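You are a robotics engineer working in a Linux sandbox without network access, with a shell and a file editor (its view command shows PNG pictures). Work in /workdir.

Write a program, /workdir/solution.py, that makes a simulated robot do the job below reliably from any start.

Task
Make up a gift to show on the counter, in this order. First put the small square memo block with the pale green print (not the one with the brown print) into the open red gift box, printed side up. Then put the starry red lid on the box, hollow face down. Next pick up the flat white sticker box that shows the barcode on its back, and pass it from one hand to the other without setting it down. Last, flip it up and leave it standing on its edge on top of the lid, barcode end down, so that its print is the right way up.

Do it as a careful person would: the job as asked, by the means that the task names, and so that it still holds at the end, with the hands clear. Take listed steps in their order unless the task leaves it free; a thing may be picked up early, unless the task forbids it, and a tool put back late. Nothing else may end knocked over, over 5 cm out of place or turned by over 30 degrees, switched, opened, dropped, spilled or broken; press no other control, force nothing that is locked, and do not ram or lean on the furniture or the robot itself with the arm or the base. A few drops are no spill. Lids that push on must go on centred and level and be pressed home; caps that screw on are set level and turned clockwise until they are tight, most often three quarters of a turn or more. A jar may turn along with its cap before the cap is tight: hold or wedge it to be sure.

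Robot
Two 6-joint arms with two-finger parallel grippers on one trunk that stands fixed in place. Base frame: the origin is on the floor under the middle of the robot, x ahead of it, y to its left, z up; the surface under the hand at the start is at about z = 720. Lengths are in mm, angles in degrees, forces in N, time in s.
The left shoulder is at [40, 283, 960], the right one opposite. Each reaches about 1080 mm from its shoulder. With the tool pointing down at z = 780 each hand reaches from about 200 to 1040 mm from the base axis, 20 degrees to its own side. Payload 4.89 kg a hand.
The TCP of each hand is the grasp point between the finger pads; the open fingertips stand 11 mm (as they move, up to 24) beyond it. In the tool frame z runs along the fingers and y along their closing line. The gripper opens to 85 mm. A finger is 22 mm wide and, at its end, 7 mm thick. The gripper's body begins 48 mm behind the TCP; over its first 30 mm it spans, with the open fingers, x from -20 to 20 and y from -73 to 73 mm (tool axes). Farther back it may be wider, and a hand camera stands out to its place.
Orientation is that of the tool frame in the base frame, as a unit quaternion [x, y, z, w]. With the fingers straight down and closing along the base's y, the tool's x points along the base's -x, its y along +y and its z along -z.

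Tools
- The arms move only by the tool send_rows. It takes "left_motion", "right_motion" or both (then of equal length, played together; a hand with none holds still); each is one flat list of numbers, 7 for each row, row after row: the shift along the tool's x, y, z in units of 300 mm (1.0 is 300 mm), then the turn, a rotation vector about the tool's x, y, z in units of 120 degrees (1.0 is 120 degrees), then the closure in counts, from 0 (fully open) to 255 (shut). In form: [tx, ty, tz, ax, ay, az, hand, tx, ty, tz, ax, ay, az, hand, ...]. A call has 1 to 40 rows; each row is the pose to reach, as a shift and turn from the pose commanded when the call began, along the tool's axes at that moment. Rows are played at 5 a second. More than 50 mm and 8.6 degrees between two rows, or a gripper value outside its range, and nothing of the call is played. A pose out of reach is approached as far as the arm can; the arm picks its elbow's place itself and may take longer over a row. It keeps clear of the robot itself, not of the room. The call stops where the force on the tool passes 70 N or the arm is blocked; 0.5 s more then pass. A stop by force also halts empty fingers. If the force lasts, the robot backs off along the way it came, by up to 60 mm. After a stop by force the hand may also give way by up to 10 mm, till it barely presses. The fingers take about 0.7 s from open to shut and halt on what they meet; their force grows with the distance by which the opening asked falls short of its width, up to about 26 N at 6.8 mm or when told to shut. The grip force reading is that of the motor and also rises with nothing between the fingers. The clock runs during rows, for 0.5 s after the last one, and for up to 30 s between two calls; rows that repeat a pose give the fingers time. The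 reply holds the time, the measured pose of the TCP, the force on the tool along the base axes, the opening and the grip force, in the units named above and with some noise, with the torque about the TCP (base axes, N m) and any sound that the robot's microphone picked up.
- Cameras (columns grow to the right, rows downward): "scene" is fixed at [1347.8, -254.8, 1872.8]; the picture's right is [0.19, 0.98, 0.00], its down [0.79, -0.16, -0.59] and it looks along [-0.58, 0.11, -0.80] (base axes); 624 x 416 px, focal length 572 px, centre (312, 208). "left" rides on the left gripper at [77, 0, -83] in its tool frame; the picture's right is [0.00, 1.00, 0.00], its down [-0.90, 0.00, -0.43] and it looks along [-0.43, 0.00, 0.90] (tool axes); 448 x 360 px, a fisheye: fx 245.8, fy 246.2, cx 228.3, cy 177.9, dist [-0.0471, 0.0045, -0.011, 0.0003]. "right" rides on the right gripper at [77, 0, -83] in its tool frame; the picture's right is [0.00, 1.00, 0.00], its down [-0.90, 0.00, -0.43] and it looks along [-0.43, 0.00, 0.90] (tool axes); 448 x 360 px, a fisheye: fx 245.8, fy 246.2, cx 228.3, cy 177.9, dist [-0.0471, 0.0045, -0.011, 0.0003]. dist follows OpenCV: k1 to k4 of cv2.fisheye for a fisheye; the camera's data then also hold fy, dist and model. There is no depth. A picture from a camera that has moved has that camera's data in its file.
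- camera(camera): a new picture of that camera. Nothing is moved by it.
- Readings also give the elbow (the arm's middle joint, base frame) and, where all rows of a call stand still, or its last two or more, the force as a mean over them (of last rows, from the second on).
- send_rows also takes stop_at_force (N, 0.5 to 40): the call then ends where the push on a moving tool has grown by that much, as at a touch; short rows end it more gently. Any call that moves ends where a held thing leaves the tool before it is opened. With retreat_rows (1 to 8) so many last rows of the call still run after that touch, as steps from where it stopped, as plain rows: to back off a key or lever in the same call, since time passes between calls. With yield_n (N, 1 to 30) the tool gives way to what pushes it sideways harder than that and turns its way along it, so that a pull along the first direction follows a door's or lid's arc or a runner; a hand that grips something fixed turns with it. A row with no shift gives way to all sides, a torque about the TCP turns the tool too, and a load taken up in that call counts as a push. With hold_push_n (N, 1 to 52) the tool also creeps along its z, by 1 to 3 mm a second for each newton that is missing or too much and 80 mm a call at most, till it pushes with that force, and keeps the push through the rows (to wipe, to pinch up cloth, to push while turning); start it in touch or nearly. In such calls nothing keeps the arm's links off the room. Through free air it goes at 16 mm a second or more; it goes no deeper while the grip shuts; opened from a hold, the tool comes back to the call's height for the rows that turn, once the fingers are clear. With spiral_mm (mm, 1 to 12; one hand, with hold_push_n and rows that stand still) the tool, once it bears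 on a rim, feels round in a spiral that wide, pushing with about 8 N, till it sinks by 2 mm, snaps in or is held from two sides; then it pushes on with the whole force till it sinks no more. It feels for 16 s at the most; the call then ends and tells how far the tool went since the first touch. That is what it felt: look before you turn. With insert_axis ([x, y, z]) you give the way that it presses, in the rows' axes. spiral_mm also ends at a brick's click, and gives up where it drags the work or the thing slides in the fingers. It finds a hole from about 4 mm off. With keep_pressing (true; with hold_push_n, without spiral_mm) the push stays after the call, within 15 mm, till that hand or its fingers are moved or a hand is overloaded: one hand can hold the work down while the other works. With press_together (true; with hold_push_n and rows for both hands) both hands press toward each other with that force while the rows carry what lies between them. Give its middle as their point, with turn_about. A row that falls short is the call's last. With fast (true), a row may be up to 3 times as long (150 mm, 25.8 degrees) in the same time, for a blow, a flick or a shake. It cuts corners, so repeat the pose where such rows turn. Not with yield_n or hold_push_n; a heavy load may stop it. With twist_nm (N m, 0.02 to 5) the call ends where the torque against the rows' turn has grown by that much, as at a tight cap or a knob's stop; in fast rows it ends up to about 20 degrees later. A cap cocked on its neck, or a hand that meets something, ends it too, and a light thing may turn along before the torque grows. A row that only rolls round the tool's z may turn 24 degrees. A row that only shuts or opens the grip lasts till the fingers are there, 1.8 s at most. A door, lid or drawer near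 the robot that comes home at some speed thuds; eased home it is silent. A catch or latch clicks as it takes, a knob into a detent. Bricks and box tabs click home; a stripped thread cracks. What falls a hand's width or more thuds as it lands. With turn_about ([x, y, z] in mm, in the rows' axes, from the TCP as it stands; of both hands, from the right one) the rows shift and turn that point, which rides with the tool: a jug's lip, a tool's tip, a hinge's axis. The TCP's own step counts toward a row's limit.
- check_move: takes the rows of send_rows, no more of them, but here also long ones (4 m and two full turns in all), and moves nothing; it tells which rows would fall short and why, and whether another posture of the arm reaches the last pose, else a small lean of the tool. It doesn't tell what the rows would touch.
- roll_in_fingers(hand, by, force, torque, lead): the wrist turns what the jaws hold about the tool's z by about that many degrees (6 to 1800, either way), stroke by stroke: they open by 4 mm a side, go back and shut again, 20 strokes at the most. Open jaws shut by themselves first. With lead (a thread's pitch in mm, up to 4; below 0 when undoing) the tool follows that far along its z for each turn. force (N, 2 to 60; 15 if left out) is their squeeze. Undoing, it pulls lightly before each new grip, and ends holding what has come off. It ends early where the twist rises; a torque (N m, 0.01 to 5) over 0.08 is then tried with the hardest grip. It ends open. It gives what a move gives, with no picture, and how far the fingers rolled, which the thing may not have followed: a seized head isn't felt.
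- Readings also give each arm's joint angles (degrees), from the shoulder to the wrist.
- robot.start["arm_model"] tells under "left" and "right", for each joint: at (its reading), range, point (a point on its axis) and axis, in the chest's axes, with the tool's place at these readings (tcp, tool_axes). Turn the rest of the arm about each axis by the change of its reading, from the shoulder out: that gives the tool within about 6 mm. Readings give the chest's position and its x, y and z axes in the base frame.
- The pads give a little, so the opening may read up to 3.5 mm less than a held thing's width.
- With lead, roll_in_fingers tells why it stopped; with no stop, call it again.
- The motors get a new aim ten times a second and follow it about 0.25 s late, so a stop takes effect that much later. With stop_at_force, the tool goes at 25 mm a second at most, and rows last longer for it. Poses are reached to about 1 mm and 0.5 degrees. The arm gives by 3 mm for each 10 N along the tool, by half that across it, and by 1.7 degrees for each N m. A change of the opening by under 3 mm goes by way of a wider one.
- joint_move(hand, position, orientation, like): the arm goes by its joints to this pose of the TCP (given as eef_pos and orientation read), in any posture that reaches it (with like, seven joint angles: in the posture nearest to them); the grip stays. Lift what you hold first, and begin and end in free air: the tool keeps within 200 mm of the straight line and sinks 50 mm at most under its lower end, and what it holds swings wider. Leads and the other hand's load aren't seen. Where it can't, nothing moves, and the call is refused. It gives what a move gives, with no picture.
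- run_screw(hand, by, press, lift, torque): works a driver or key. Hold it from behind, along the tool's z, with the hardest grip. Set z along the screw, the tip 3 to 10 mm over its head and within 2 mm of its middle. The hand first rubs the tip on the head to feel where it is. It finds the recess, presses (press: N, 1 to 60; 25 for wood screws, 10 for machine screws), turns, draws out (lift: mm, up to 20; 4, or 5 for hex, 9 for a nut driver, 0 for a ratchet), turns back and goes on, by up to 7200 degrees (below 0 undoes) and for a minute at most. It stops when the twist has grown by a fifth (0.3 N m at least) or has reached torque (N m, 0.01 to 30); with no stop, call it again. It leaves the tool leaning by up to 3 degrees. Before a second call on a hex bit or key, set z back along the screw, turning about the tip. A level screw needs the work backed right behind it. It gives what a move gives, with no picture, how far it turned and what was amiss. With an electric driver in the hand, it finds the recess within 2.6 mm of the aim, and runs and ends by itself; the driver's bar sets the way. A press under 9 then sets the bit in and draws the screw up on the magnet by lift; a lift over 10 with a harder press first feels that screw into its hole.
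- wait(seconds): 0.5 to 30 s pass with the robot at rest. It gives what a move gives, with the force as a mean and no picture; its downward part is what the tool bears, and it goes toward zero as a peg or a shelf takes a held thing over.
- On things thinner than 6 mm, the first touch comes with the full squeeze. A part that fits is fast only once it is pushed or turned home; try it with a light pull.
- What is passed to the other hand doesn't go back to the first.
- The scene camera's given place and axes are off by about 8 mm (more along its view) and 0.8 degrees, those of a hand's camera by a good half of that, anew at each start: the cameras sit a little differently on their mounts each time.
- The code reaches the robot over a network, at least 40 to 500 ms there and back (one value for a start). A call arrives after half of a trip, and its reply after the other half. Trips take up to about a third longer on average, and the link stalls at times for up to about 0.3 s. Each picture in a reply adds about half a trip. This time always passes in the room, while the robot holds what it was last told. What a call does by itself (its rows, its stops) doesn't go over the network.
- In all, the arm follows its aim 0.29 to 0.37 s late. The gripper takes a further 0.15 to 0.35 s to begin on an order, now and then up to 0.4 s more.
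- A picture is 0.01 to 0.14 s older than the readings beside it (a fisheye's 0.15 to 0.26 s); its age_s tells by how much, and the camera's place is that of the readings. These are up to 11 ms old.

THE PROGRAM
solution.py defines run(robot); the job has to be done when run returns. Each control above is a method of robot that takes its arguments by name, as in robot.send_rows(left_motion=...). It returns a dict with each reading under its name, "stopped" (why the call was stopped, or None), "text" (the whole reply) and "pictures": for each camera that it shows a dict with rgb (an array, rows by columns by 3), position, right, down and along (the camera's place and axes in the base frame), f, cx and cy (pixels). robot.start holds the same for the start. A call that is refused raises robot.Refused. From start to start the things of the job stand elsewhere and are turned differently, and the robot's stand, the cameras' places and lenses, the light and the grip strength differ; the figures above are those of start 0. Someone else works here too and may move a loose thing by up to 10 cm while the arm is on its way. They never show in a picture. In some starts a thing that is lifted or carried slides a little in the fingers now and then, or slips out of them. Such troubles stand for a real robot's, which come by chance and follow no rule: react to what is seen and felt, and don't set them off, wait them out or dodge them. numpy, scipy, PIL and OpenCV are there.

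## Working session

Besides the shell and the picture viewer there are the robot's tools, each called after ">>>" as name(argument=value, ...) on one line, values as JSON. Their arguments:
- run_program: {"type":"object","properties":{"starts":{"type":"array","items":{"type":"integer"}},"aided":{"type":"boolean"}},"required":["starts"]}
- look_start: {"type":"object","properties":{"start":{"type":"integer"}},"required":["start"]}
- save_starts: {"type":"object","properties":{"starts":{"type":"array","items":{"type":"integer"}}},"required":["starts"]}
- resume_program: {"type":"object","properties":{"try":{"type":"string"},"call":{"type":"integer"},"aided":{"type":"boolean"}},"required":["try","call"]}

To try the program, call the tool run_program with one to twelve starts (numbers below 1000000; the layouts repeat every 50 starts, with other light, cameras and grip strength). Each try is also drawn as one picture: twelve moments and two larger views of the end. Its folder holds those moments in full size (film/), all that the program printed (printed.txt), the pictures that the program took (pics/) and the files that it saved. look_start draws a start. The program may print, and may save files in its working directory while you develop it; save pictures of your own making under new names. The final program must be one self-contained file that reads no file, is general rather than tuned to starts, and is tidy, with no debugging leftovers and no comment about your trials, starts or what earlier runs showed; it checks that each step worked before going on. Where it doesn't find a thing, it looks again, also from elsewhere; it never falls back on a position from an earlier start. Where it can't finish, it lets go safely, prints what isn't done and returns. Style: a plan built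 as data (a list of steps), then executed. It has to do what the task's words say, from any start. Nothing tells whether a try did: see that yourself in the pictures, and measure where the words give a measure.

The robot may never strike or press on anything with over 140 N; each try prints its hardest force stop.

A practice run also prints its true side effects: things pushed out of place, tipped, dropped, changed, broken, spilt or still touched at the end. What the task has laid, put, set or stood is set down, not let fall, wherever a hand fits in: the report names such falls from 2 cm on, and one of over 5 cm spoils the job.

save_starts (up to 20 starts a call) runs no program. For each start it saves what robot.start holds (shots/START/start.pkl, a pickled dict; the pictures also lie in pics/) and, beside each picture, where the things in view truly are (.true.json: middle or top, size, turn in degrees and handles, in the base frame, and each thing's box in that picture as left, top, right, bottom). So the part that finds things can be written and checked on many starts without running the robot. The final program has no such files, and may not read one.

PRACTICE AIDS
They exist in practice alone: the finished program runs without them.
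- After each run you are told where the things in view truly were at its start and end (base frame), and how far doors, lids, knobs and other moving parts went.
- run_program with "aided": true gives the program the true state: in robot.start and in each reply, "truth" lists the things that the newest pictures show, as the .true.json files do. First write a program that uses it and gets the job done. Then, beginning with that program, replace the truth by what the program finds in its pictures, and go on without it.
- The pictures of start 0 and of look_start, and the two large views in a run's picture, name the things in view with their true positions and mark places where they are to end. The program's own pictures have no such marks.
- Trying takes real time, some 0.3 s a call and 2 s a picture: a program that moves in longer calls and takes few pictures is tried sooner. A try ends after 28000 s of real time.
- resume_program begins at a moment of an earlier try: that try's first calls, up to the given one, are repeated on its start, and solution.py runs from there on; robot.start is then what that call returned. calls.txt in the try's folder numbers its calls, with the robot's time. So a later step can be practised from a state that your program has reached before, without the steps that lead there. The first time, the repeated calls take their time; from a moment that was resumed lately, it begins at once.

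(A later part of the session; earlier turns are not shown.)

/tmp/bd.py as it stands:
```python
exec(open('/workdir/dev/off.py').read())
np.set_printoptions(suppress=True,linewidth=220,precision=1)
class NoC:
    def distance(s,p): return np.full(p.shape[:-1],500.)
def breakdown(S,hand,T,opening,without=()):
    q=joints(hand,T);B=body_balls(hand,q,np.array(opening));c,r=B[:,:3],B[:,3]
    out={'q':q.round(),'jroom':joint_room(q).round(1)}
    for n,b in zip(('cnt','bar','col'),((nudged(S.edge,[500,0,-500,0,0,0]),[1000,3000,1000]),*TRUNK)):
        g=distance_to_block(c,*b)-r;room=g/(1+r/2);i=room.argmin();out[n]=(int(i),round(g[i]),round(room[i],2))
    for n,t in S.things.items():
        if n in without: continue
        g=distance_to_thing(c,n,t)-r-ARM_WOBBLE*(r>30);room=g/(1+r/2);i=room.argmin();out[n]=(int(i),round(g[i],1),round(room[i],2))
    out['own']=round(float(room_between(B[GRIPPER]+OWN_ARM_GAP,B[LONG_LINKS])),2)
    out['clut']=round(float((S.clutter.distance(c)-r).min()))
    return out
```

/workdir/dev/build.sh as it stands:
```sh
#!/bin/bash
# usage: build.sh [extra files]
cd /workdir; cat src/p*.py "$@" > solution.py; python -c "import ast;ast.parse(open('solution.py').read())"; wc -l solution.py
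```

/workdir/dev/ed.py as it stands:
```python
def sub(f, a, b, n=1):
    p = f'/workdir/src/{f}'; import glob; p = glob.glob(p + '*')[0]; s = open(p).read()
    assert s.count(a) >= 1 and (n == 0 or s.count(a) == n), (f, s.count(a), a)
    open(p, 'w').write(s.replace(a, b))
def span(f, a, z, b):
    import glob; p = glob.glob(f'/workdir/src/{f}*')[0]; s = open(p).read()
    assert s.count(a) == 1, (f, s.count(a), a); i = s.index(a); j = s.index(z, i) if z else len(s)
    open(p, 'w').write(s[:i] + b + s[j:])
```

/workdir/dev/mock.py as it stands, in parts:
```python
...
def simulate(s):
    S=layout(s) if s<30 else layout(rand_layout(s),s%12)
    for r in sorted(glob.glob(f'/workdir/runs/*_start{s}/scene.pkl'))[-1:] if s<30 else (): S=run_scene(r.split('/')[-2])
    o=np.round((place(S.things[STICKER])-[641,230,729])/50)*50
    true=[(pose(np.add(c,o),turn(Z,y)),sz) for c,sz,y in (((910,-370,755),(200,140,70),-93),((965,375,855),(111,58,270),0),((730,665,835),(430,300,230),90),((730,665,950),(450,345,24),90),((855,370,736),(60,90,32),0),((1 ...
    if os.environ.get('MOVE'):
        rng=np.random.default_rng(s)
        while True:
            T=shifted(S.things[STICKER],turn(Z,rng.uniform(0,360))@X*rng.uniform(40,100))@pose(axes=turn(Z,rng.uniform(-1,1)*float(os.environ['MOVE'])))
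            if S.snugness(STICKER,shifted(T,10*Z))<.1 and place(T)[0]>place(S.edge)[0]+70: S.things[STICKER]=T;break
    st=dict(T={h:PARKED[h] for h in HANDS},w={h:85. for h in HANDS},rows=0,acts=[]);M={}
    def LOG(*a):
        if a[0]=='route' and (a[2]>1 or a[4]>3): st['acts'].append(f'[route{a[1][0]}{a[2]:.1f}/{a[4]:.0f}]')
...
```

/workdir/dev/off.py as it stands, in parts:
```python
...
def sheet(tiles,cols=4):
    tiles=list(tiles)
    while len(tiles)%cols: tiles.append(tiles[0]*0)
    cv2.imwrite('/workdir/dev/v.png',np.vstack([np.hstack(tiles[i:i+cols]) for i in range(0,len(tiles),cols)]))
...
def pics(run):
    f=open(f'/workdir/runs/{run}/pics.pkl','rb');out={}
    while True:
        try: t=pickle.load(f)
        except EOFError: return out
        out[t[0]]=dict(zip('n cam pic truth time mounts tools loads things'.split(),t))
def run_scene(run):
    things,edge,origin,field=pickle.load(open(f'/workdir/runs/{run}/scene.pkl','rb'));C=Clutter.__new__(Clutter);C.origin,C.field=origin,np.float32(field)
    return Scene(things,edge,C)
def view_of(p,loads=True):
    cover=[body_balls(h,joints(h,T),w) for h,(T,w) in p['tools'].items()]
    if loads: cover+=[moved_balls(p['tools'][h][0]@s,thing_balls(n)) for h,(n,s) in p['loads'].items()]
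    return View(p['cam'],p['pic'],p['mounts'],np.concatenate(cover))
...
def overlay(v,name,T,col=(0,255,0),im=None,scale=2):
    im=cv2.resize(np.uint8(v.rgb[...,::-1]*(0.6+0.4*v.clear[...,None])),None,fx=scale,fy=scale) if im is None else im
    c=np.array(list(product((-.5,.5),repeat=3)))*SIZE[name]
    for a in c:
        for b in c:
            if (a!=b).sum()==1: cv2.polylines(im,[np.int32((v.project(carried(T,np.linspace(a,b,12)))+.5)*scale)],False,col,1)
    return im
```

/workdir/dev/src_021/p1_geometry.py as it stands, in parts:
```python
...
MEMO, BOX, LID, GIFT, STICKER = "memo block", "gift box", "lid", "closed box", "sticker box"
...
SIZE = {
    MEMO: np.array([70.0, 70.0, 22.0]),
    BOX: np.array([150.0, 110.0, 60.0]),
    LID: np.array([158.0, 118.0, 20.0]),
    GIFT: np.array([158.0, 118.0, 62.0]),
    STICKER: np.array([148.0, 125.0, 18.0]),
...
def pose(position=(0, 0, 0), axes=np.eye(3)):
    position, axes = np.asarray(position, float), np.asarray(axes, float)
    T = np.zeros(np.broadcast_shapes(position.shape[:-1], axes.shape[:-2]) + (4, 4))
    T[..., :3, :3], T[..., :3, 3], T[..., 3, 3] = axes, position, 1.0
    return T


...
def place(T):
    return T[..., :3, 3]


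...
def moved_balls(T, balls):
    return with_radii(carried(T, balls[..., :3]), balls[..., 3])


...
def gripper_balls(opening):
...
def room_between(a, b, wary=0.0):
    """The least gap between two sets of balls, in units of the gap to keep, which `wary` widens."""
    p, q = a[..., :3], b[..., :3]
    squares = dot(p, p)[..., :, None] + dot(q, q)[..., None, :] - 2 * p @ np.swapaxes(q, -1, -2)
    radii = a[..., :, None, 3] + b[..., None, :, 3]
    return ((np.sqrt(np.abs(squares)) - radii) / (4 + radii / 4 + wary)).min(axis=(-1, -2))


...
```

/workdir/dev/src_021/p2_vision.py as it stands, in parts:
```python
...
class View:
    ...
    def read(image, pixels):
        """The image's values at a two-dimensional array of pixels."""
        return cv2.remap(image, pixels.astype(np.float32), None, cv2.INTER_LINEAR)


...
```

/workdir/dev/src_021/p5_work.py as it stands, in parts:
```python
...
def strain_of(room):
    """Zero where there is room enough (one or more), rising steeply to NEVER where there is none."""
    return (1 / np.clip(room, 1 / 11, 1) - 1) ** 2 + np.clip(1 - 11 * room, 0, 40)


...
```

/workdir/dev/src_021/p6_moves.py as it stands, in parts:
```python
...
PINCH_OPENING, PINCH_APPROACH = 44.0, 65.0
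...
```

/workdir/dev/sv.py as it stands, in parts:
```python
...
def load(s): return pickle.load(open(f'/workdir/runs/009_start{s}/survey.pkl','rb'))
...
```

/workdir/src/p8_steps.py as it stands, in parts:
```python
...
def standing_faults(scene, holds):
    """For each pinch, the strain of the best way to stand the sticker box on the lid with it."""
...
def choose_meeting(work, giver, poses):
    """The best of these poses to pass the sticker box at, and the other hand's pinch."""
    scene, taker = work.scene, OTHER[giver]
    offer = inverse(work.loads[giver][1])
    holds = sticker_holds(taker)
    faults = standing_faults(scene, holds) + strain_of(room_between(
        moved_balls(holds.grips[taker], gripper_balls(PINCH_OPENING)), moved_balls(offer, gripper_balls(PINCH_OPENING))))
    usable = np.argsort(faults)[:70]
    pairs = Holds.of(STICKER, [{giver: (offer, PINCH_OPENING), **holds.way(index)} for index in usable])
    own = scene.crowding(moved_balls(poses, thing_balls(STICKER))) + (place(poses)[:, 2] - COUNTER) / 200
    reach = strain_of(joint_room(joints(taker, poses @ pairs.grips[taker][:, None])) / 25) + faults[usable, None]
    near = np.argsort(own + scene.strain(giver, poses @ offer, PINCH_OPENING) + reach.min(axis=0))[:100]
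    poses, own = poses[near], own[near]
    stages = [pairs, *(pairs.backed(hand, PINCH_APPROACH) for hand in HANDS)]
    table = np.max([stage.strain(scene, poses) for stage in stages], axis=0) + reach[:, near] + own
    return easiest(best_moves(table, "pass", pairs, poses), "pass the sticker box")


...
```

```bash
cd /workdir && python - <<'E'
exec(open('/workdir/dev/ed.py').read())
span('p8','    faults = standing_faults(scene, holds) + strain_of(room_between(','    usable = ','''    grippers = (moved_balls(grips, gripper_balls(PINCH_OPENING)) for grips in (holds.grips[taker], offer))
    faults = standing_faults(scene, holds) + strain_of(room_between(*grippers, wary=10))
''')
E
export OMP_NUM_THREADS=1 OPENBLAS_NUM_THREADS=1; FROM=1 timeout 570 python dev/mock.py 4 6 13 15:30
```

```text
4 OK e560 t97 cpu30 jnt11 clut-7 cnt42 own66 thg67 link99 hand17 | sti-slider:3.5 sti-pinchr:0.0 sti-pass:1.2 sti-pass:1.2
6 OK e510 t100 cpu33 jnt8 clut-13 cnt32 own64 thg53 link69 hand18 | sti-slidel:3.9 sti-pinchr:0.4 [router0.5/6] sti-pass:1.2 sti-pass:1.2
13 OK e558 t98 cpu29 jnt10 clut50 cnt43 own70 thg102 link27 hand26 | sti-slider:3.8 sti-pinchr:0.1 sti-pass:1.2 sti-pass:1.2
15 OK e510 t116 cpu32 jnt11 clut-9 cnt31 own73 thg101 link35 hand25 | sti-slider:4.1 sti-pinchr:0.4 [router0.5/6] sti-pass:1.2 sti-pass:1.2
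16 OK e510 t112 cpu26 jnt10 clut25 cnt31 own79 thg90 link48 hand25 | sti-slider:4.4 sti-pinchr:0.5 [router0.5/6] sti-pass:1.2 sti-pass:1.2
17 OK e560 t97 cpu28 jnt11 clut72 cnt42 own56 thg94 link64 hand26 | sti-slider:3.5 sti-pinchr:0.0 sti-pass:1.2 sti-pass:1.2
18 OK e610 t92 cpu23 jnt11 clut15 cnt32 own70 thg103 link68 hand27 | sti-slidel:3.4 sti-pinchr:0.0 sti-pass:1.0 sti-pass:1.0
19 OK e508 t97 cpu31 jnt8 clut25 cnt17 own64 thg101 link86 hand25 | sti-slider:4.4 sti-pinchr:0.5 sti-pass:1.2 [router0.1/6] sti-pass:1.2
20 OK e560 t95 cpu29 jnt11 clut10 cnt43 own76 thg102 link84 hand26 | sti-slidel:3.5 sti-pinchr:0.0 sti-pass:1.2 sti-pass:1.2
21 OK e558 t98 cpu29 jnt11 clut30 cnt42 own70 thg83 link110 hand17 | sti-slider:3.5 sti-pinchr:0.0 sti-pass:1.2 sti-pass:1.2
22 OK e560 t103 cpu28 jnt11 clut21 cnt42 own76 thg49 link72 hand21 | sti-slider:3.5 sti-pinchr:0.0 sti-pass:1.2 sti-pass:1.2
23 OK e560 t93 cpu27 jnt13 clut7 cnt42 own63 thg63 link85 hand26 | sti-slidel:3.4 sti-pinchr:0.0 sti-pass:1.2 sti-pass:1.2
24 OK e510 t105 cpu32 jnt10 clut25 cnt31 own71 thg101 link88 hand25 | sti-slider:4.3 sti-pinchr:0.4 [router0.5/5] sti-pass:1.2 sti-pass:1.2
25 OK e510 t102 cpu31 jnt13 clut22 cnt32 own82 thg44 link146 hand16 | sti-slidel:3.9 sti-pinchr:0.4 [router0.5/6] sti-pass:1.2 sti-pass:1.2
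26 OK e560 t97 cpu26 jnt10 clut25 cnt42 own65 thg87 link74 hand18 | sti-slider:3.7 sti-pinchr:0.1 sti-pass:1.2 sti-pass:1.2
27 OK e508 t102 cpu22 jnt9 clut10 cnt19 own85 thg72 link79 hand14 | sti-slider:4.1 sti-pinchr:0.4 sti-pass:1.2 [router0.0/5] sti-pass:1.2
28 OK e560 t97 cpu20 jnt11 clut73 cnt42 own57 thg70 link108 hand17 | sti-slider:3.5 sti-pinchr:0.0 sti-pass:1.2 sti-pass:1.2
29 OK e610 t94 cpu20 jnt11 clut22 cnt32 own69 thg103 link68 hand27 | sti-slidel:3.4 sti-pinchr:0.0 sti-pass:1.0 sti-pass:1.0
```

```bash
cd /workdir && export OMP_NUM_THREADS=1 OPENBLAS_NUM_THREADS=1; V=1 FROM=1 python dev/mock.py 4 6 15 2>&1 | sed 's/np.float64//g;s/array//g' | cut -c1-330; python - <<'E'
import json,glob
for f in glob.glob('/workdir/shots/*/pics/000_*.true.json')[:60]:
    D=json.load(open(f));D=D if isinstance(D,list) else D.get('things',D)
    b=[t for t in D if 'bask' in str(t)]
    if b: print(f,b);break
E
```

```text
take the sticker box 3.49 slide {'right': (([ 0.,  0., 28.]), ([ 0.,  0., -1.]), ([-0.9,  0.5,  0. ]))} [581.  270.1 729. ] 0.03282909952396827
take the sticker box 0.0 pinch {'right': (([-59., -42.,   0.]), ([0.8, 0.6, 0. ]), ([ 0.6, -0.8, -0. ]))} [581.  270.1 729. ] 0.03282909952396827
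pass the sticker box 1.17 pass {'right': (([-59., -42.,  -0.]), ([ 0.8,  0.6, -0. ]), ([ 0.6, -0.8, -0. ])), 'left': (([-59.,  21.,   0.]), ([ 0.6, -0.8,  0. ]), ([-0.8, -0.6,  0. ]))} [800.   0. 930.] 0.0
pass the sticker box 1.17 pass {'right': (([-59., -42.,  -0.]), ([ 0.8,  0.6, -0. ]), ([ 0.6, -0.8, -0. ])), 'left': (([-59.,  21.,   0.]), ([ 0.6, -0.8,  0. ]), ([-0.8, -0.6,  0. ]))} [800.   0. 930.] 1.2049919007707046e-15
     clut -7 left [640.1 158.3 962.5] [701.   72.2 930. ] [2, 18, 54] [554.6 420.7 834.1  46. ] field [40.6]
     clut -7 left [702.   70.9 930. ] [741.  21. 930.] [2, 0, 54] [559.5 416.4 830.   46. ] field [41.2]
4 OK e560 t97 cpu22 jnt11 clut-7 cnt42 own66 thg67 link99 hand17 | sti-slider:3.5 sti-pinchr:0.0 sti-pass:1.2 sti-pass:1.2
take the sticker box 3.93 slide {'left': (([ 0.,  0., 28.]), ([ 0.,  0., -1.]), ([-0.9,  0.5,  0. ]))} [531.  320.3 729. ] -0.005435189067691985
take the sticker box 0.44 pinch {'right': (([-59., -42.,   0.]), ([0.7, 0.7, 0. ]), ([ 0.7, -0.7, -0. ]))} [531.  320.3 729. ] -0.005435189067691985
pass the sticker box 1.19 pass {'right': (([-59., -42.,  -0.]), ([ 0.7,  0.7, -0. ]), ([ 0.7, -0.7, -0. ])), 'left': (([-59.,  21.,   0.]), ([ 0.8, -0.6,  0. ]), ([-0.6, -0.8,  0. ]))} [750.  50. 930.] -15.000000000000002
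pass the sticker box 1.19 pass {'right': (([-59., -42.,  -0.]), ([ 0.7,  0.7, -0. ]), ([ 0.7, -0.7, -0. ])), 'left': (([-59.,  21.,   0.]), ([ 0.8, -0.6,  0. ]), ([-0.6, -0.8,  0. ]))} [750.  50. 930.] -14.999999999999998
     clut -10 left [596.5 224.8 969.4] [659.3 137.5 930. ] [2, 23, 54] [498.3 484.  830.   46. ] field [35.7]
     clut -13 left [660.3 136.2 930. ] [698.4  85.6 930. ] [2, 9, 54] [508.  475.6 830.   46. ] field [36.]
     clut 13 left [697.1  86.6 930.6] [635.5 132.3 960. ] [3, 16, 54] [491.2 434.1 931.2  46. ] field [59.5]
6 OK e510 t100 cpu25 jnt8 clut-13 cnt32 own64 thg53 link69 hand18 | sti-slidel:3.9 sti-pinchr:0.4 [router0.5/6] sti-pass:1.2 sti-pass:1.2
take the sticker box 4.11 slide {'right': (([ 0.,  0., 28.]), ([ 0.,  0., -1.]), ([-0.5,  0.9,  0. ]))} [531.  309.5 729. ] 0.03898266054668182
take the sticker box 0.42 pinch {'right': (([-59., -42.,   0.]), ([0.7, 0.7, 0. ]), ([ 0.7, -0.7, -0. ]))} [531.  309.5 729. ] 0.03898266054668182
pass the sticker box 1.18 pass {'right': (([-59., -42.,  -0.]), ([ 0.7,  0.7, -0. ]), ([ 0.7, -0.7, -0. ])), 'left': (([-59.,  21.,   0.]), ([ 1. , -0.3,  0. ]), ([-0.3, -1. ,  0. ]))} [750.   0. 930.] 0.0
pass the sticker box 1.18 pass {'right': (([-59., -42.,  -0.]), ([ 0.7,  0.7, -0. ]), ([ 0.7, -0.7, -0. ])), 'left': (([-59.,  21.,   0.]), ([ 1. , -0.3,  0. ]), ([-0.3, -1. ,  0. ]))} [750.   0. 930.] 2.053504059898079e-15
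     clut -9 left [691.   21.  938.6] [815.   85.3 960. ] [3, 83, 106] [507.2 443.5 959.4   9. ] field [35.2]
     link 38 ['left'] [27, 58, 34] 33 [ 682.8   64.5 1153.8   46. ] [ 652.6  -35.4 1153.5   20. ] [815.   85.3 915. ] [ 690.5   -3.6 1040.4]
     link 38 ['left'] [0, 58, 34] 3 [ 682.8   64.5 1150.8   46. ] [ 652.6  -35.4 1153.5   20. ] [815.   85.3 915. ] [ 690.5   -3.6 1040.4]
     link 35 ['left'] [8, 58, 34] 30 [ 681.5   59.4 1174.    46. ] [ 652.6  -35.4 1153.5   20. ] [ 808.4   61.6 1006.8] [ 690.5   -3.6 1040.4]
15 OK e510 t116 cpu28 jnt11 clut-9 cnt31 own73 thg101 link35 hand25 | sti-slider:4.1 sti-pinchr:0.4 [router0.5/6] sti-pass:1.2 sti-pass:1.2
/workdir/shots/3/pics/000_scene.true.json [{'name': 'shopping basket right handle', 'centre': [781.0, 553.0, 954.0], 'handles': [[780.0, 506.0, 954.0]], 'moves': 'turns', 'axis': [1.0, 0.0, 0.0], 'pivot': [780.0, 675.0, 954.0], 'now': 90.0, 'shut_open': [90.0, -12.0], 'box': [512, 234, 624, 416]}, {'name': 'shopping basket', 'centre': [780.0, 715.0, 835.0], 'size': [430.0, 300.0, 230.0], 'yaw': -90.0, 'tilt': 0, 'foot_top_z': [720.0, 950.0], 'box': [505, 242, 624, 416]}]
```

```bash
cd /workdir && export OMP_NUM_THREADS=1 OPENBLAS_NUM_THREADS=1; cat > /tmp/t4.py <<'E'
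exec(open('/tmp/bd.py').read())
import glob
for r in sorted(glob.glob('/workdir/runs/0[12]*_start*/scene.pkl'))[-24:]:
    run=r.split('/')[-2];S=run_scene(run);o=np.round((place(S.things[STICKER])-[641,230,729])/50)*50
    c=np.array([730,665,0])+o;out=[]
    for z in (740,780,830,880,920,945):
        ys=np.arange(300,700,2.);p=np.stack([0*ys+c[0]-90,ys,0*ys+z],1);d=S.clutter.distance(p);y=ys[np.argmax(d<0)]-(c[1]-215)
        xs=np.arange(440,800,2.);p=np.stack([xs,0*xs+c[1]-150,0*xs+z],1);d=S.clutter.distance(p);x=xs[np.argmax(d<0)]-(c[0]-150)
        u=np.arange(-60,120,2.);p=np.stack([c[0]-150+u,c[1]-215+u,0*u+z],1);d=S.clutter.distance(p);k=u[np.argmax(d<0)]
        out.append(f'{z}:({x:.0f},{y:.0f},{k:.0f})')
    print(run,o[:2],' '.join(out))
P=pics('021_start27');k=[n for n in P if P[n]['cam']=='left'][:6]
tiles=[]
S=run_scene('021_start27');SIZE['b']=np.array([300,430,230.])
for n in (k[1],k[4]):
    v=view_of(P[n]);v.mounts=P[max(P)]['mounts'];tiles.append(overlay(v,'b',pose([680,665,835]),scale=2))
sheet(tiles,2)
E
python /tmp/t4.py
```

```text
016_start12 [-0.  0.] 740:(46,44,54) 780:(32,36,48) 830:(18,28,42) 880:(4,14,34) 920:(-2,2,28) 945:(-10,0,28)
016_start13 [ -0. -50.] 740:(40,48,54) 780:(34,42,46) 830:(14,30,38) 880:(20,14,32) 920:(-4,2,26) 945:(-4,0,28)
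016_start14 [ 50. -50.] 740:(46,52,56) 780:(40,42,46) 830:(32,28,38) 880:(74,14,32) 920:(4,8,24) 945:(4,0,22)
016_start16 [-50. -50.] 740:(28,46,50) 780:(20,38,46) 830:(12,28,40) 880:(14,16,32) 920:(-8,8,26) 945:(-10,14,22)
016_start17 [-0. -0.] 740:(44,44,54) 780:(62,36,46) 830:(54,28,38) 880:(176,14,30) 920:(-16,6,24) 945:(-4,40,22)
016_start18 [50.  0.] 740:(46,50,56) 780:(38,36,46) 830:(88,34,38) 880:(18,20,32) 920:(12,6,28) 945:(4,2,32)
016_start19 [-50. -50.] 740:(42,42,54) 780:(34,38,48) 830:(26,28,40) 880:(20,14,32) 920:(0,8,26) 945:(-2,10,24)
019_start11 [-50. -50.] 740:(28,46,54) 780:(20,38,48) 830:(12,28,42) 880:(0,14,32) 920:(-2,8,26) 945:(-8,8,24)
019_start13 [ -0. -50.] 740:(40,46,54) 780:(34,38,46) 830:(14,76,38) 880:(8,14,32) 920:(-4,4,26) 945:(-4,4,30)
019_start16 [-50. -50.] 740:(28,46,54) 780:(20,38,46) 830:(12,24,40) 880:(28,14,32) 920:(-8,8,76) 945:(-10,22,22)
019_start19 [-50. -50.] 740:(42,54,56) 780:(34,38,50) 830:(26,28,44) 880:(28,14,36) 920:(0,8,76) 945:(-2,32,28)
019_start20 [-0.  0.] 740:(46,42,50) 780:(32,34,46) 830:(18,22,38) 880:(4,10,32) 920:(-2,0,22) 945:(-2,-4,18)
019_start21 [-0. -0.] 740:(46,50,56) 780:(32,36,46) 830:(18,26,38) 880:(4,14,30) 920:(-2,6,24) 945:(-8,0,22)
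019_start22 [-0.  0.] 740:(46,44,56) 780:(40,36,48) 830:(24,28,42) 880:(12,14,34) 920:(-2,6,28) 945:(-2,0,28)
019_start24 [-50. -50.] 740:(34,50,54) 780:(28,42,48) 830:(18,26,42) 880:(34,14,32) 920:(-2,8,26) 945:(-8,22,24)
021_start11 [-50. -50.] 740:(34,48,54) 780:(28,42,48) 830:(18,28,42) 880:(8,14,32) 920:(-2,8,26) 945:(-8,22,22)
021_start22 [-0. -0.] 740:(46,50,56) 780:(32,36,48) 830:(18,28,42) 880:(2,14,34) 920:(-10,6,28) 945:(-16,0,28)
021_start23 [-0. 50.] 740:(36,44,52) 780:(34,36,48) 830:(18,24,38) 880:(30,12,32) 920:(-10,6,24) 945:(-10,-2,20)
021_start24 [-50. -50.] 740:(34,48,54) 780:(28,42,48) 830:(18,28,42) 880:(8,14,32) 920:(-2,8,26) 945:(-8,22,22)
021_start25 [-50.  50.] 740:(32,44,52) 780:(26,36,48) 830:(12,26,42) 880:(0,12,32) 920:(-8,6,28) 945:(-4,0,26)
021_start26 [ -0. -50.] 740:(46,50,54) 780:(34,38,46) 830:(68,28,38) 880:(68,14,30) 920:(4,8,26) 945:(-2,6,22)
021_start27 [-50.  -0.] 740:(40,46,54) 780:(34,40,50) 830:(12,28,42) 880:(-2,14,34) 920:(-8,6,28) 945:(-14,6,26)
021_start28 [ 0. -0.] 740:(40,44,54) 780:(32,36,46) 830:(18,22,38) 880:(4,10,30) 920:(-2,0,24) 945:(-8,-4,22)
021_start29 [50. 50.] 740:(46,40,48) 780:(38,34,46) 830:(32,24,38) 880:(18,12,32) 920:(10,6,24) 945:(4,0,20)
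```

View /workdir/dev/v.png

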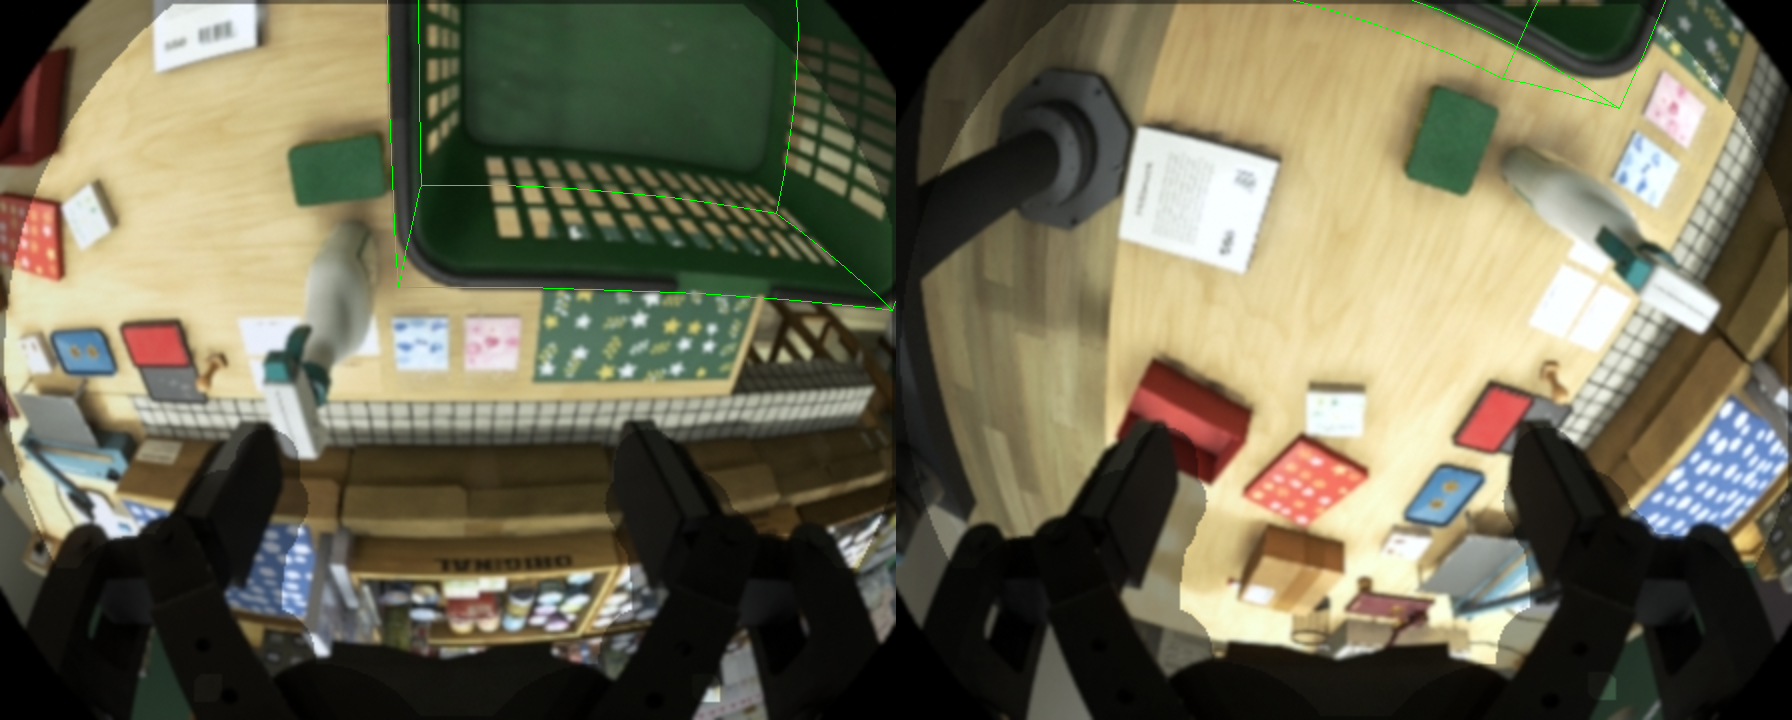

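```bash
cd /workdir && python - <<'E'
s=open('dev/mock.py').read()
s=s.replace("((730,665,835),(430,300,230),90),((730,665,950),(450,345,24),90),","((730,665,750),(358,228,60),90),((730,665,810),(386,256,60),90),((730,665,870),(410,280,60),90),((730,665,930),(430,300,62),90),")
open('dev/mock.py','w').write(s)
E
cp -r src dev/src_022; dev/build.sh dev/dbg.py
```

```text
2230 solution.py
```

>>> run_program(starts=[50,51,52,53,54,55,56,57,58,59,60,62], aided=true)

```text
start 50: the program ran to its end; ended at 440 s after 214 calls; force stops 0; side effects: none; picture: runs/022_start50/film.png
truly, at the start (base frame, mm): memo block middle [860.0, 27.0, 731.0], turned 90.0 degrees; red gift box top [753.0, 30.0, 721.0], turned 93.0 degrees; gift box lid middle [637.0, -379.0, 730.0], turned -119.0 degrees; red gift box middle [753.0, 30.0, 750.0], turned 93.0 degrees; winter sticker box middle [641.0, 230.0, 729.0], turned -90.0 degrees; shopping basket right handle middle [731.0, 503.0, 954.0], turned to 90.0 degrees (shut 90.0, open -12.0); spray bottle trigger middle [928.0, 375.0, 945.0], turned to -0.0 degrees (shut 0.0, open 20.0); sponge middle [855.0, 370.0, 736.0]; spray bottle middle [965.0, 375.0, 855.0], turned 0.0 degrees; shopping basket middle [730.0, 665.0, 835.0], turned -90.0 degrees; parcel middle [910.0, -370.0, 755.0], turned -93.0 degrees; marker pen middle [882.0, -525.0, 729.0], turned -15.0 degrees
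truly, at the end (base frame, mm): gift box lid middle [752.0, 30.0, 772.0], turned -87.0 degrees; red gift box middle [753.0, 30.0, 750.0], turned 93.0 degrees; winter sticker box middle [754.0, 30.0, 856.0], turned 92.0 degrees; shopping basket right handle middle [731.0, 503.0, 954.0], turned to 90.0 degrees (shut 90.0, open -12.0); shopping basket middle [730.0, 665.0, 835.0], turned -90.0 degrees
truly, parts that move: shopping basket right handle turns from 90 (shut) to -12 (open) degrees: 90 at the start, 90 to 90 on the way, 90 at the end; spray bottle trigger turns from 0 (shut) to 20 (open) degrees: -0 at the start, -0 to -0 on the way, -0 at the end; shopping basket left handle turns from 90 (shut) to -12 (open) degrees: 90 at the start, 90 to 90 on the way, 90 at the end
The gift is made up.

start 51: the program ran to its end; ended at 452 s after 235 calls; force stops 0; side effects: none; picture: runs/022_start51/film.png
truly, at the start (base frame, mm): memo block middle [826.0, -62.0, 731.0], turned -81.0 degrees; red gift box top [878.0, 56.0, 721.0], turned 173.0 degrees; gift box lid middle [682.0, -393.0, 730.0], turned -170.0 degrees; red gift box middle [878.0, 56.0, 750.0], turned 173.0 degrees; winter sticker box middle [641.0, 230.0, 729.0], turned -90.0 degrees; spray bottle trigger middle [928.0, 375.0, 945.0], turned to -0.0 degrees (shut 0.0, open 20.0); shopping basket right handle middle [731.0, 503.0, 954.0], turned to 90.0 degrees (shut 90.0, open -12.0); sponge middle [855.0, 370.0, 736.0]; spray bottle middle [965.0, 375.0, 855.0], turned 0.0 degrees; stamp card middle [1065.0, 255.0, 720.0], turned -90.0 degrees; rubber stamp middle [1100.0, 165.0, 752.0], turned -75.0 degrees; gift card middle [1065.0, 350.0, 720.0], turned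 -90.0 degrees
truly, at the end (base frame, mm): gift box lid middle [878.0, 54.0, 772.0], turned 173.0 degrees; red gift box middle [879.0, 55.0, 750.0], turned 173.0 degrees; winter sticker box middle [878.0, 57.0, 856.0], turned -7.0 degrees; shopping basket right handle middle [731.0, 503.0, 954.0], turned to 90.0 degrees (shut 90.0, open -12.0); shopping basket middle [730.0, 665.0, 835.0], turned -90.0 degrees
truly, parts that move: spray bottle trigger turns from 0 (shut) to 20 (open) degrees: -0 at the start, -0 to -0 on the way, -0 at the end; shopping basket right handle turns from 90 (shut) to -12 (open) degrees: 90 at the start, 90 to 90 on the way, 90 at the end; shopping basket left handle turns from 90 (shut) to -12 (open) degrees: 90 at the start, 90 to 90 on the way, 90 at the end; sealer arm turns from -18 (shut) to 0 (open) degrees: -18 at the start, -18 to -18 on the way, -18 at the end; sealer time dial turns from -60 (shut) to 60 (open) degrees: -60 at the start, -60 to -60 on the way, -60 at the end
put the memo block into the gift box: the right hand missed the memo block
The gift is made up.

start 52: the program ran to its end; ended at 714 s after 344 calls; force stops 0; side effects: none; picture: runs/022_start52/film.png
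truly, at the start (base frame, mm): memo block middle [735.0, 53.0, 731.0], turned 124.0 degrees; red gift box top [887.0, 171.0, 721.0], turned -121.0 degrees; gift box lid middle [749.0, -109.0, 730.0], turned -105.0 degrees; red gift box middle [887.0, 171.0, 750.0], turned -121.0 degrees; winter sticker box middle [691.0, 280.0, 729.0], turned -90.0 degrees; shopping basket right handle middle [781.0, 553.0, 954.0], turned to 90.0 degrees (shut 90.0, open -12.0); spray bottle trigger middle [978.0, 425.0, 945.0], turned to -0.0 degrees (shut 0.0, open 20.0); sponge middle [905.0, 420.0, 736.0]; shopping basket middle [780.0, 715.0, 835.0], turned -90.0 degrees; spray bottle middle [1015.0, 425.0, 855.0], turned 0.0 degrees
truly, at the end (base frame, mm): gift box lid middle [883.0, 135.0, 772.0], turned 39.0 degrees; red gift box middle [884.0, 134.0, 750.0], turned -140.0 degrees; winter sticker box middle [884.0, 135.0, 856.0], turned 40.0 degrees; shopping basket right handle middle [781.0, 553.0, 954.0], turned to 90.0 degrees (shut 90.0, open -12.0)
truly, parts that move: shopping basket right handle turns from 90 (shut) to -12 (open) degrees: 90 at the start, 90 to 90 on the way, 90 at the end; spray bottle trigger turns from 0 (shut) to 20 (open) degrees: -0 at the start, -0 to -0 on the way, -0 at the end; shopping basket left handle turns from 90 (shut) to -12 (open) degrees: 90 at the start, 90 to 90 on the way, 90 at the end
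put the memo block into the gift box: stopped in row 8 (left hand): the held thing left the tool; the commanded pose is now the measured one
put the memo block into the gift box: stopped in row 9 (left hand): the held thing left the tool; the commanded pose is now the measured one
The gift is made up.

start 53: the program ran to its end; ended at 553 s after 254 calls; force stops 0; side effects: none; picture: runs/022_start53/film.png
truly, at the start (base frame, mm): memo block middle [1000.0, 190.0, 731.0], turned 40.0 degrees; red gift box top [769.0, 86.0, 721.0], turned 160.0 degrees; gift box lid middle [908.0, -92.0, 730.0], turned 21.0 degrees; red gift box middle [769.0, 86.0, 750.0], turned 160.0 degrees; winter sticker box middle [691.0, 280.0, 729.0], turned -90.0 degrees; shopping basket right handle middle [781.0, 553.0, 954.0], turned to 90.0 degrees (shut 90.0, open -12.0); spray bottle trigger middle [978.0, 425.0, 945.0], turned to -0.0 degrees (shut 0.0, open 20.0); sponge middle [905.0, 420.0, 736.0]; spray bottle middle [1015.0, 425.0, 855.0], turned 0.0 degrees; shopping basket middle [780.0, 715.0, 835.0], turned -90.0 degrees
truly, at the end (base frame, mm): red gift box top [771.0, 85.0, 721.0], turned 160.0 degrees; gift box lid middle [771.0, 85.0, 772.0], turned -20.0 degrees; red gift box middle [771.0, 85.0, 750.0], turned 160.0 degrees; winter sticker box middle [772.0, 86.0, 856.0], turned -20.0 degrees; shopping basket right handle middle [781.0, 553.0, 954.0], turned to 90.0 degrees (shut 90.0, open -12.0)
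truly, parts that move: shopping basket right handle turns from 90 (shut) to -12 (open) degrees: 90 at the start, 90 to 90 on the way, 90 at the end; spray bottle trigger turns from 0 (shut) to 20 (open) degrees: -0 at the start, -0 to -0 on the way, -0 at the end; shopping basket left handle turns from 90 (shut) to -12 (open) degrees: 90 at the start, 90 to 90 on the way, 90 at the end; sealer arm turns from -18 (shut) to 0 (open) degrees: -18 at the start, -18 to -18 on the way, -18 at the end
The gift is made up.

start 54: the program ran to its end; ended at 588 s after 267 calls; force stops 0; side effects: none; picture: runs/022_start54/film.png
truly, at the start (base frame, mm): memo block middle [768.0, 105.0, 731.0], turned -70.0 degrees; red gift box top [709.0, -132.0, 721.0], turned -65.0 degrees; gift box lid middle [700.0, -442.0, 730.0], turned 74.0 degrees; red gift box middle [709.0, -132.0, 750.0], turned -65.0 degrees; winter sticker box middle [641.0, 230.0, 729.0], turned -90.0 degrees; shopping basket right handle middle [731.0, 503.0, 954.0], turned to 90.0 degrees (shut 90.0, open -12.0); spray bottle trigger middle [928.0, 375.0, 945.0], turned to -0.0 degrees (shut 0.0, open 20.0); sponge middle [855.0, 370.0, 736.0]; spray bottle middle [965.0, 375.0, 855.0], turned 0.0 degrees
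truly, at the end (base frame, mm): gift box lid middle [706.0, -130.0, 772.0], turned 115.0 degrees; red gift box middle [709.0, -132.0, 750.0], turned -65.0 degrees; winter sticker box middle [710.0, -128.0, 856.0], turned -65.0 degrees; shopping basket right handle middle [731.0, 503.0, 954.0], turned to 90.0 degrees (shut 90.0, open -12.0); shopping basket middle [730.0, 665.0, 835.0], turned -90.0 degrees
truly, parts that move: shopping basket right handle turns from 90 (shut) to -12 (open) degrees: 90 at the start, 90 to 90 on the way, 90 at the end; spray bottle trigger turns from 0 (shut) to 20 (open) degrees: -0 at the start, -0 to -0 on the way, -0 at the end; shopping basket left handle turns from 90 (shut) to -12 (open) degrees: 90 at the start, 90 to 90 on the way, 90 at the end
put the memo block into the gift box: stopped in row 8 (right hand): the held thing left the tool; the commanded pose is now the measured one
put the memo block into the gift box: the memo block is not in the right hand
The gift is made up.

start 55: the program ran to its end; ended at 379 s after 215 calls; force stops 0; side effects: none; picture: runs/022_start55/film.png
truly, at the start (base frame, mm): memo block middle [920.0, -58.0, 731.0], turned -110.0 degrees; red gift box top [702.0, -63.0, 721.0], turned -87.0 degrees; gift box lid middle [718.0, -303.0, 730.0], turned -30.0 degrees; red gift box middle [702.0, -63.0, 750.0], turned -87.0 degrees; winter sticker box middle [691.0, 230.0, 729.0], turned -90.0 degrees; shopping basket right handle middle [781.0, 503.0, 954.0], turned to 90.0 degrees (shut 90.0, open -12.0); spray bottle trigger middle [978.0, 375.0, 945.0], turned to -0.0 degrees (shut 0.0, open 20.0); sponge middle [905.0, 370.0, 736.0]; parcel middle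 [960.0, -370.0, 755.0], turned -93.0 degrees; spray bottle middle [1015.0, 375.0, 855.0], turned 0.0 degrees; marker pen middle [932.0, -525.0, 729.0], turned -15.0 degrees
truly, at the end (base frame, mm): gift box lid middle [703.0, -64.0, 772.0], turned -87.0 degrees; red gift box middle [702.0, -63.0, 750.0], turned -87.0 degrees; winter sticker box middle [704.0, -62.0, 856.0], turned -88.0 degrees; shopping basket right handle middle [781.0, 503.0, 954.0], turned to 90.0 degrees (shut 90.0, open -12.0)
truly, parts that move: shopping basket right handle turns from 90 (shut) to -12 (open) degrees: 90 at the start, 90 to 90 on the way, 90 at the end; spray bottle trigger turns from 0 (shut) to 20 (open) degrees: -0 at the start, -0 to -0 on the way, -0 at the end; shopping basket left handle turns from 90 (shut) to -12 (open) degrees: 90 at the start, 90 to 90 on the way, 90 at the end
The gift is made up.

start 56: the program ran to its end; ended at 436 s after 213 calls; force stops 0; side effects: none; picture: runs/022_start56/film.png
truly, at the start (base frame, mm): memo block middle [789.0, 192.0, 731.0], turned -28.0 degrees; red gift box top [637.0, 111.0, 721.0], turned 94.0 degrees; gift box lid middle [651.0, -222.0, 730.0], turned -105.0 degrees; red gift box middle [637.0, 111.0, 750.0], turned 94.0 degrees; winter sticker box middle [591.0, 280.0, 729.0], turned -90.0 degrees; shopping basket right handle middle [681.0, 553.0, 954.0], turned to 90.0 degrees (shut 90.0, open -12.0); spray bottle trigger middle [878.0, 425.0, 945.0], turned to -0.0 degrees (shut 0.0, open 20.0); spray bottle middle [915.0, 425.0, 855.0], turned 0.0 degrees; sponge middle [805.0, 420.0, 736.0]; shopping basket middle [680.0, 715.0, 835.0], turned -90.0 degrees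; parcel middle [860.0, -320.0, 755.0], turned -93.0 degrees; shopping basket left handle middle [681.0, 877.0, 954.0], turned to 90.0 degrees (shut 90.0, open -12.0)
truly, at the end (base frame, mm): gift box lid middle [637.0, 111.0, 772.0], turned -85.0 degrees; red gift box middle [637.0, 111.0, 750.0], turned 94.0 degrees; winter sticker box middle [638.0, 111.0, 856.0], turned -85.0 degrees; shopping basket right handle middle [681.0, 553.0, 954.0], turned to 90.0 degrees (shut 90.0, open -12.0); shopping basket middle [680.0, 715.0, 835.0], turned -90.0 degrees
truly, parts that move: shopping basket right handle turns from 90 (shut) to -12 (open) degrees: 90 at the start, 90 to 90 on the way, 90 at the end; spray bottle trigger turns from 0 (shut) to 20 (open) degrees: -0 at the start, -0 to -0 on the way, -0 at the end; shopping basket left handle turns from 90 (shut) to -12 (open) degrees: 90 at the start, 90 to 90 on the way, 90 at the end
The gift is made up.

start 57: the program crashed; ended at 315 s after 145 calls; force stops 0; side effects: gift lid is still touched; picture: runs/022_start57/film.png
truly, at the start (base frame, mm): memo block middle [753.0, -131.0, 731.0], turned -134.0 degrees; red gift box top [610.0, -47.0, 721.0], turned 92.0 degrees; gift box lid middle [722.0, -342.0, 730.0], turned -168.0 degrees; red gift box middle [610.0, -47.0, 750.0], turned 92.0 degrees; winter sticker box middle [641.0, 230.0, 729.0], turned -90.0 degrees; shopping basket right handle middle [731.0, 503.0, 954.0], turned to 90.0 degrees (shut 90.0, open -12.0); spray bottle trigger middle [928.0, 375.0, 945.0], turned to -0.0 degrees (shut 0.0, open 20.0); sponge middle [855.0, 370.0, 736.0]; spray bottle middle [965.0, 375.0, 855.0], turned 0.0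 degrees; parcel middle [910.0, -370.0, 755.0], turned -93.0 degrees
truly, at the end (base frame, mm): memo block middle [651.0, -45.0, 735.0], turned 102.0 degrees; gift box lid middle [649.0, -46.0, 801.0], turned 92.0 degrees; red gift box middle [649.0, -47.0, 750.0], turned 92.0 degrees; winter sticker box middle [641.0, 230.0, 729.0], turned -90.0 degrees; two-unit coin middle [1082.0, -75.0, 725.0], turned -90.0 degrees; coin dish middle [1082.0, -100.0, 727.0], turned -90.0 degrees; two-unit coin middle [1082.0, -120.0, 725.0], turned -60.0 degrees; parcel middle [910.0, -370.0, 755.0], turned -93.0 degrees; ink pad middle [1105.0, 70.0, 728.0], turned -90.0 degrees; memo block middle [1078.0, -230.0, 731.0], turned -86.0 degrees; rubber stamp middle [1100.0, 165.0, 752.0], turned -75.0 degrees; sponge middle [855.0, 370.0, 736.0]
truly, parts that move: shopping basket right handle turns from 90 (shut) to -12 (open) degrees: 90 at the start, 90 to 90 on the way, 90 at the end; spray bottle trigger turns from 0 (shut) to 20 (open) degrees: -0 at the start, -0 to -0 on the way, -0 at the end; shopping basket left handle turns from 90 (shut) to -12 (open) degrees: 90 at the start, 90 to 90 on the way, 90 at the end; embossing lever turns from -30 (shut) to 0 (open) degrees: -30 at the start, -30 to -30 on the way, -30 at the end
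put the lid on the gift box: the gift box has been moved
Traceback (most recent call last):
  File "solution.py", line 2228, in run
    try: _run(_Robot(robot))
         ~~~~^^^^^^^^^^^^^^^
  File "solution.py", line 2153, in run
    if not carry_out(step, work, troubles):
           ~~~~~~~~~^^^^^^^^^^^^^^^^^^^^^^
  File "solution.py", line 2222, in carry_out
    return _carry_out(step, work, troubles)
  File "solution.py", line 2141, in carry_out
    step.act(work)
    ~~~~~~~~^^^^^^
  File "solution.py", line 1877, in put_lid_on
    return put_lid_aside(work)
  File "solution.py", line 2189, in g
    try: r = f(*a, **k)
             ~^^^^^^^^^
  File "solution.py", line 1829, in put_lid_aside
    target = easiest(moves, "set the lid down").target
             ~~~~~~~^^^^^^^^^^^^^^^^^^^^^^^^^^^
  File "solution.py", line 2192, in g
    LOG(name, *(a if name not in ('easiest',) else a[1:]), '->', r, *([a[0].scene.things[a[1]]] if name == 'locate' else []))
    ~~~^^^^^^^^^^^^^^^^^^^^^^^^^^^^^^^^^^^^^^^^^^^^^^^^^^^^^^^^^^^^^^^^^^^^^^^^^^^^^^^^^^^^^^^^^^^^^^^^^^^^^^^^^^^^^^^^^^^^^^
  File "solution.py", line 2182, in LOG
    _f.write(f"{w.arms.reading['time'] if w else 0:6.1f} #{w.arms.robot.n if w else 0} r{_time.time()-_t0:.0f} " + ' '.join(_fmt(x) for x in a) + '\n'); _f.flush()
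                                                                                                                   ~~~~~~~~^^^^^^^^^^^^^^^^^^^^
  File "solution.py", line 2182, in <genexpr>
    _f.write(f"{w.arms.reading['time'] if w else 0:6.1f} #{w.arms.robot.n if w else 0} r{_time.time()-_t0:.0f} " + ' '.join(_fmt(x) for x in a) + '\n'); _f.flush()
                                                                                                                            ~~~~^^^
  File "solution.py", line 2173, in _fmt
    if isinstance(a, Move): return f"Move({a.strain:.2f},{a.kind},{a.holds.name},{ {h:(_fmt(g),float(o)) for h,(g,o) in a.holds.way(a.index).items()} },{_fmt(a.target)})"
                                                                   ^^^^^^^^^^^^
AttributeError: 'NoneType' object has no attribute 'name'

start 58: the program ran to its end; ended at 456 s after 216 calls; force stops 0; side effects: none; picture: runs/022_start58/film.png
truly, at the start (base frame, mm): memo block middle [946.0, -33.0, 731.0], turned 100.0 degrees; red gift box top [734.0, -105.0, 721.0], turned -86.0 degrees; gift box lid middle [658.0, -421.0, 730.0], turned -61.0 degrees; red gift box middle [734.0, -105.0, 750.0], turned -86.0 degrees; winter sticker box middle [641.0, 280.0, 729.0], turned -90.0 degrees; parcel middle [910.0, -320.0, 755.0], turned -93.0 degrees; marker pen middle [882.0, -475.0, 729.0], turned -15.0 degrees
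truly, at the end (base frame, mm): gift box lid middle [734.0, -105.0, 772.0], turned -86.0 degrees; red gift box middle [734.0, -105.0, 750.0], turned -86.0 degrees; winter sticker box middle [737.0, -105.0, 856.0], turned -86.0 degrees; shopping basket right handle middle [731.0, 553.0, 954.0], turned to 90.0 degrees (shut 90.0, open -12.0)
truly, parts that move: shopping basket right handle turns from 90 (shut) to -12 (open) degrees: 90 at the start, 90 to 90 on the way, 90 at the end; spray bottle trigger turns from 0 (shut) to 20 (open) degrees: -0 at the start, -0 to -0 on the way, -0 at the end; shopping basket left handle turns from 90 (shut) to -12 (open) degrees: 90 at the start, 90 to 90 on the way, 90 at the end; sealer time dial turns from -60 (shut) to 60 (open) degrees: -60 at the start, -60 to -60 on the way, -60 at the end; sealer arm turns from -18 (shut) to 0 (open) degrees: -18 at the start, -18 to -18 on the way, -18 at the end
The gift is made up.

start 59: the program ran to its end; ended at 423 s after 221 calls; force stops 0; side effects: none; picture: runs/022_start59/film.png
truly, at the start (base frame, mm): memo block middle [808.0, -151.0, 731.0], turned 40.0 degrees; red gift box top [631.0, 47.0, 721.0], turned -168.0 degrees; gift box lid middle [662.0, -450.0, 730.0], turned 172.0 degrees; red gift box middle [631.0, 47.0, 750.0], turned -168.0 degrees; winter sticker box middle [641.0, 230.0, 729.0], turned -90.0 degrees; shopping basket right handle middle [731.0, 503.0, 954.0], turned to 90.0 degrees (shut 90.0, open -12.0); spray bottle trigger middle [928.0, 375.0, 945.0], turned to -0.0 degrees (shut 0.0, open 20.0); sponge middle [855.0, 370.0, 736.0]; spray bottle middle [965.0, 375.0, 855.0], turned 0.0 degrees
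truly, at the end (base frame, mm): gift box lid middle [631.0, 47.0, 772.0], turned -167.0 degrees; red gift box middle [632.0, 47.0, 750.0], turned -168.0 degrees; winter sticker box middle [631.0, 50.0, 856.0], turned -167.0 degrees; shopping basket right handle middle [731.0, 503.0, 954.0], turned to 90.0 degrees (shut 90.0, open -12.0); shopping basket middle [730.0, 665.0, 835.0], turned -90.0 degrees
truly, parts that move: shopping basket right handle turns from 90 (shut) to -12 (open) degrees: 90 at the start, 90 to 90 on the way, 90 at the end; spray bottle trigger turns from 0 (shut) to 20 (open) degrees: -0 at the start, -0 to -0 on the way, -0 at the end; shopping basket left handle turns from 90 (shut) to -12 (open) degrees: 90 at the start, 90 to 90 on the way, 90 at the end
The gift is made up.

start 60: the program ran to its end; ended at 639 s after 316 calls; force stops 0; side effects: none; picture: runs/022_start60/film.png
truly, at the start (base frame, mm): memo block middle [808.0, -116.0, 731.0], turned 117.0 degrees; red gift box top [912.0, 80.0, 721.0], turned 48.0 degrees; gift box lid middle [754.0, -421.0, 730.0], turned 126.0 degrees; red gift box middle [912.0, 80.0, 750.0], turned 48.0 degrees; winter sticker box middle [691.0, 180.0, 729.0], turned -90.0 degrees; shopping basket right handle middle [781.0, 453.0, 954.0], turned to 90.0 degrees (shut 90.0, open -12.0); spray bottle trigger middle [978.0, 325.0, 945.0], turned to -0.0 degrees (shut 0.0, open 20.0); sponge middle [905.0, 320.0, 736.0]; shopping basket middle [780.0, 615.0, 835.0], turned -90.0 degrees; spray bottle middle [1015.0, 325.0, 855.0], turned 0.0 degrees
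truly, at the end (base frame, mm): gift box lid middle [888.0, 56.0, 772.0], turned -132.0 degrees; red gift box middle [888.0, 54.0, 750.0], turned 48.0 degrees; winter sticker box middle [889.0, 55.0, 856.0], turned 33.0 degrees; shopping basket right handle middle [781.0, 453.0, 954.0], turned to 90.0 degrees (shut 90.0, open -12.0)
truly, parts that move: shopping basket right handle turns from 90 (shut) to -12 (open) degrees: 90 at the start, 90 to 90 on the way, 90 at the end; spray bottle trigger turns from 0 (shut) to 20 (open) degrees: -0 at the start, -0 to -0 on the way, -0 at the end; shopping basket left handle turns from 90 (shut) to -12 (open) degrees: 90 at the start, 90 to 90 on the way, 90 at the end
The gift is made up.

start 62: the program ran to its end; ended at 443 s after 215 calls; force stops 0; side effects: none; picture: runs/022_start62/film.png
truly, at the start (base frame, mm): memo block middle [868.0, -123.0, 731.0], turned -14.0 degrees; red gift box top [889.0, 42.0, 721.0], turned -9.0 degrees; gift box lid middle [685.0, -294.0, 730.0], turned 41.0 degrees; red gift box middle [889.0, 42.0, 750.0], turned -9.0 degrees; winter sticker box middle [641.0, 230.0, 729.0], turned -90.0 degrees; parcel middle [910.0, -370.0, 755.0], turned -93.0 degrees; marker pen middle [882.0, -525.0, 729.0], turned -15.0 degrees; shopping basket right handle middle [731.0, 503.0, 954.0], turned to 90.0 degrees (shut 90.0, open -12.0)
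truly, at the end (base frame, mm): gift box lid middle [889.0, 41.0, 772.0], turned -9.0 degrees; red gift box middle [890.0, 41.0, 750.0], turned -9.0 degrees; winter sticker box middle [890.0, 45.0, 856.0], turned -9.0 degrees; shopping basket right handle middle [731.0, 503.0, 954.0], turned to 90.0 degrees (shut 90.0, open -12.0); shopping basket middle [730.0, 665.0, 835.0], turned -90.0 degrees
truly, parts that move: shopping basket right handle turns from 90 (shut) to -12 (open) degrees: 90 at the start, 90 to 90 on the way, 90 at the end; spray bottle trigger turns from 0 (shut) to 20 (open) degrees: -0 at the start, -0 to -0 on the way, -0 at the end; shopping basket left handle turns from 90 (shut) to -12 (open) degrees: 90 at the start, 90 to 90 on the way, 90 at the end; sealer arm turns from -18 (shut) to 0 (open) degrees: -18 at the start, -18 to -18 on the way, -18 at the end
The gift is made up.
```

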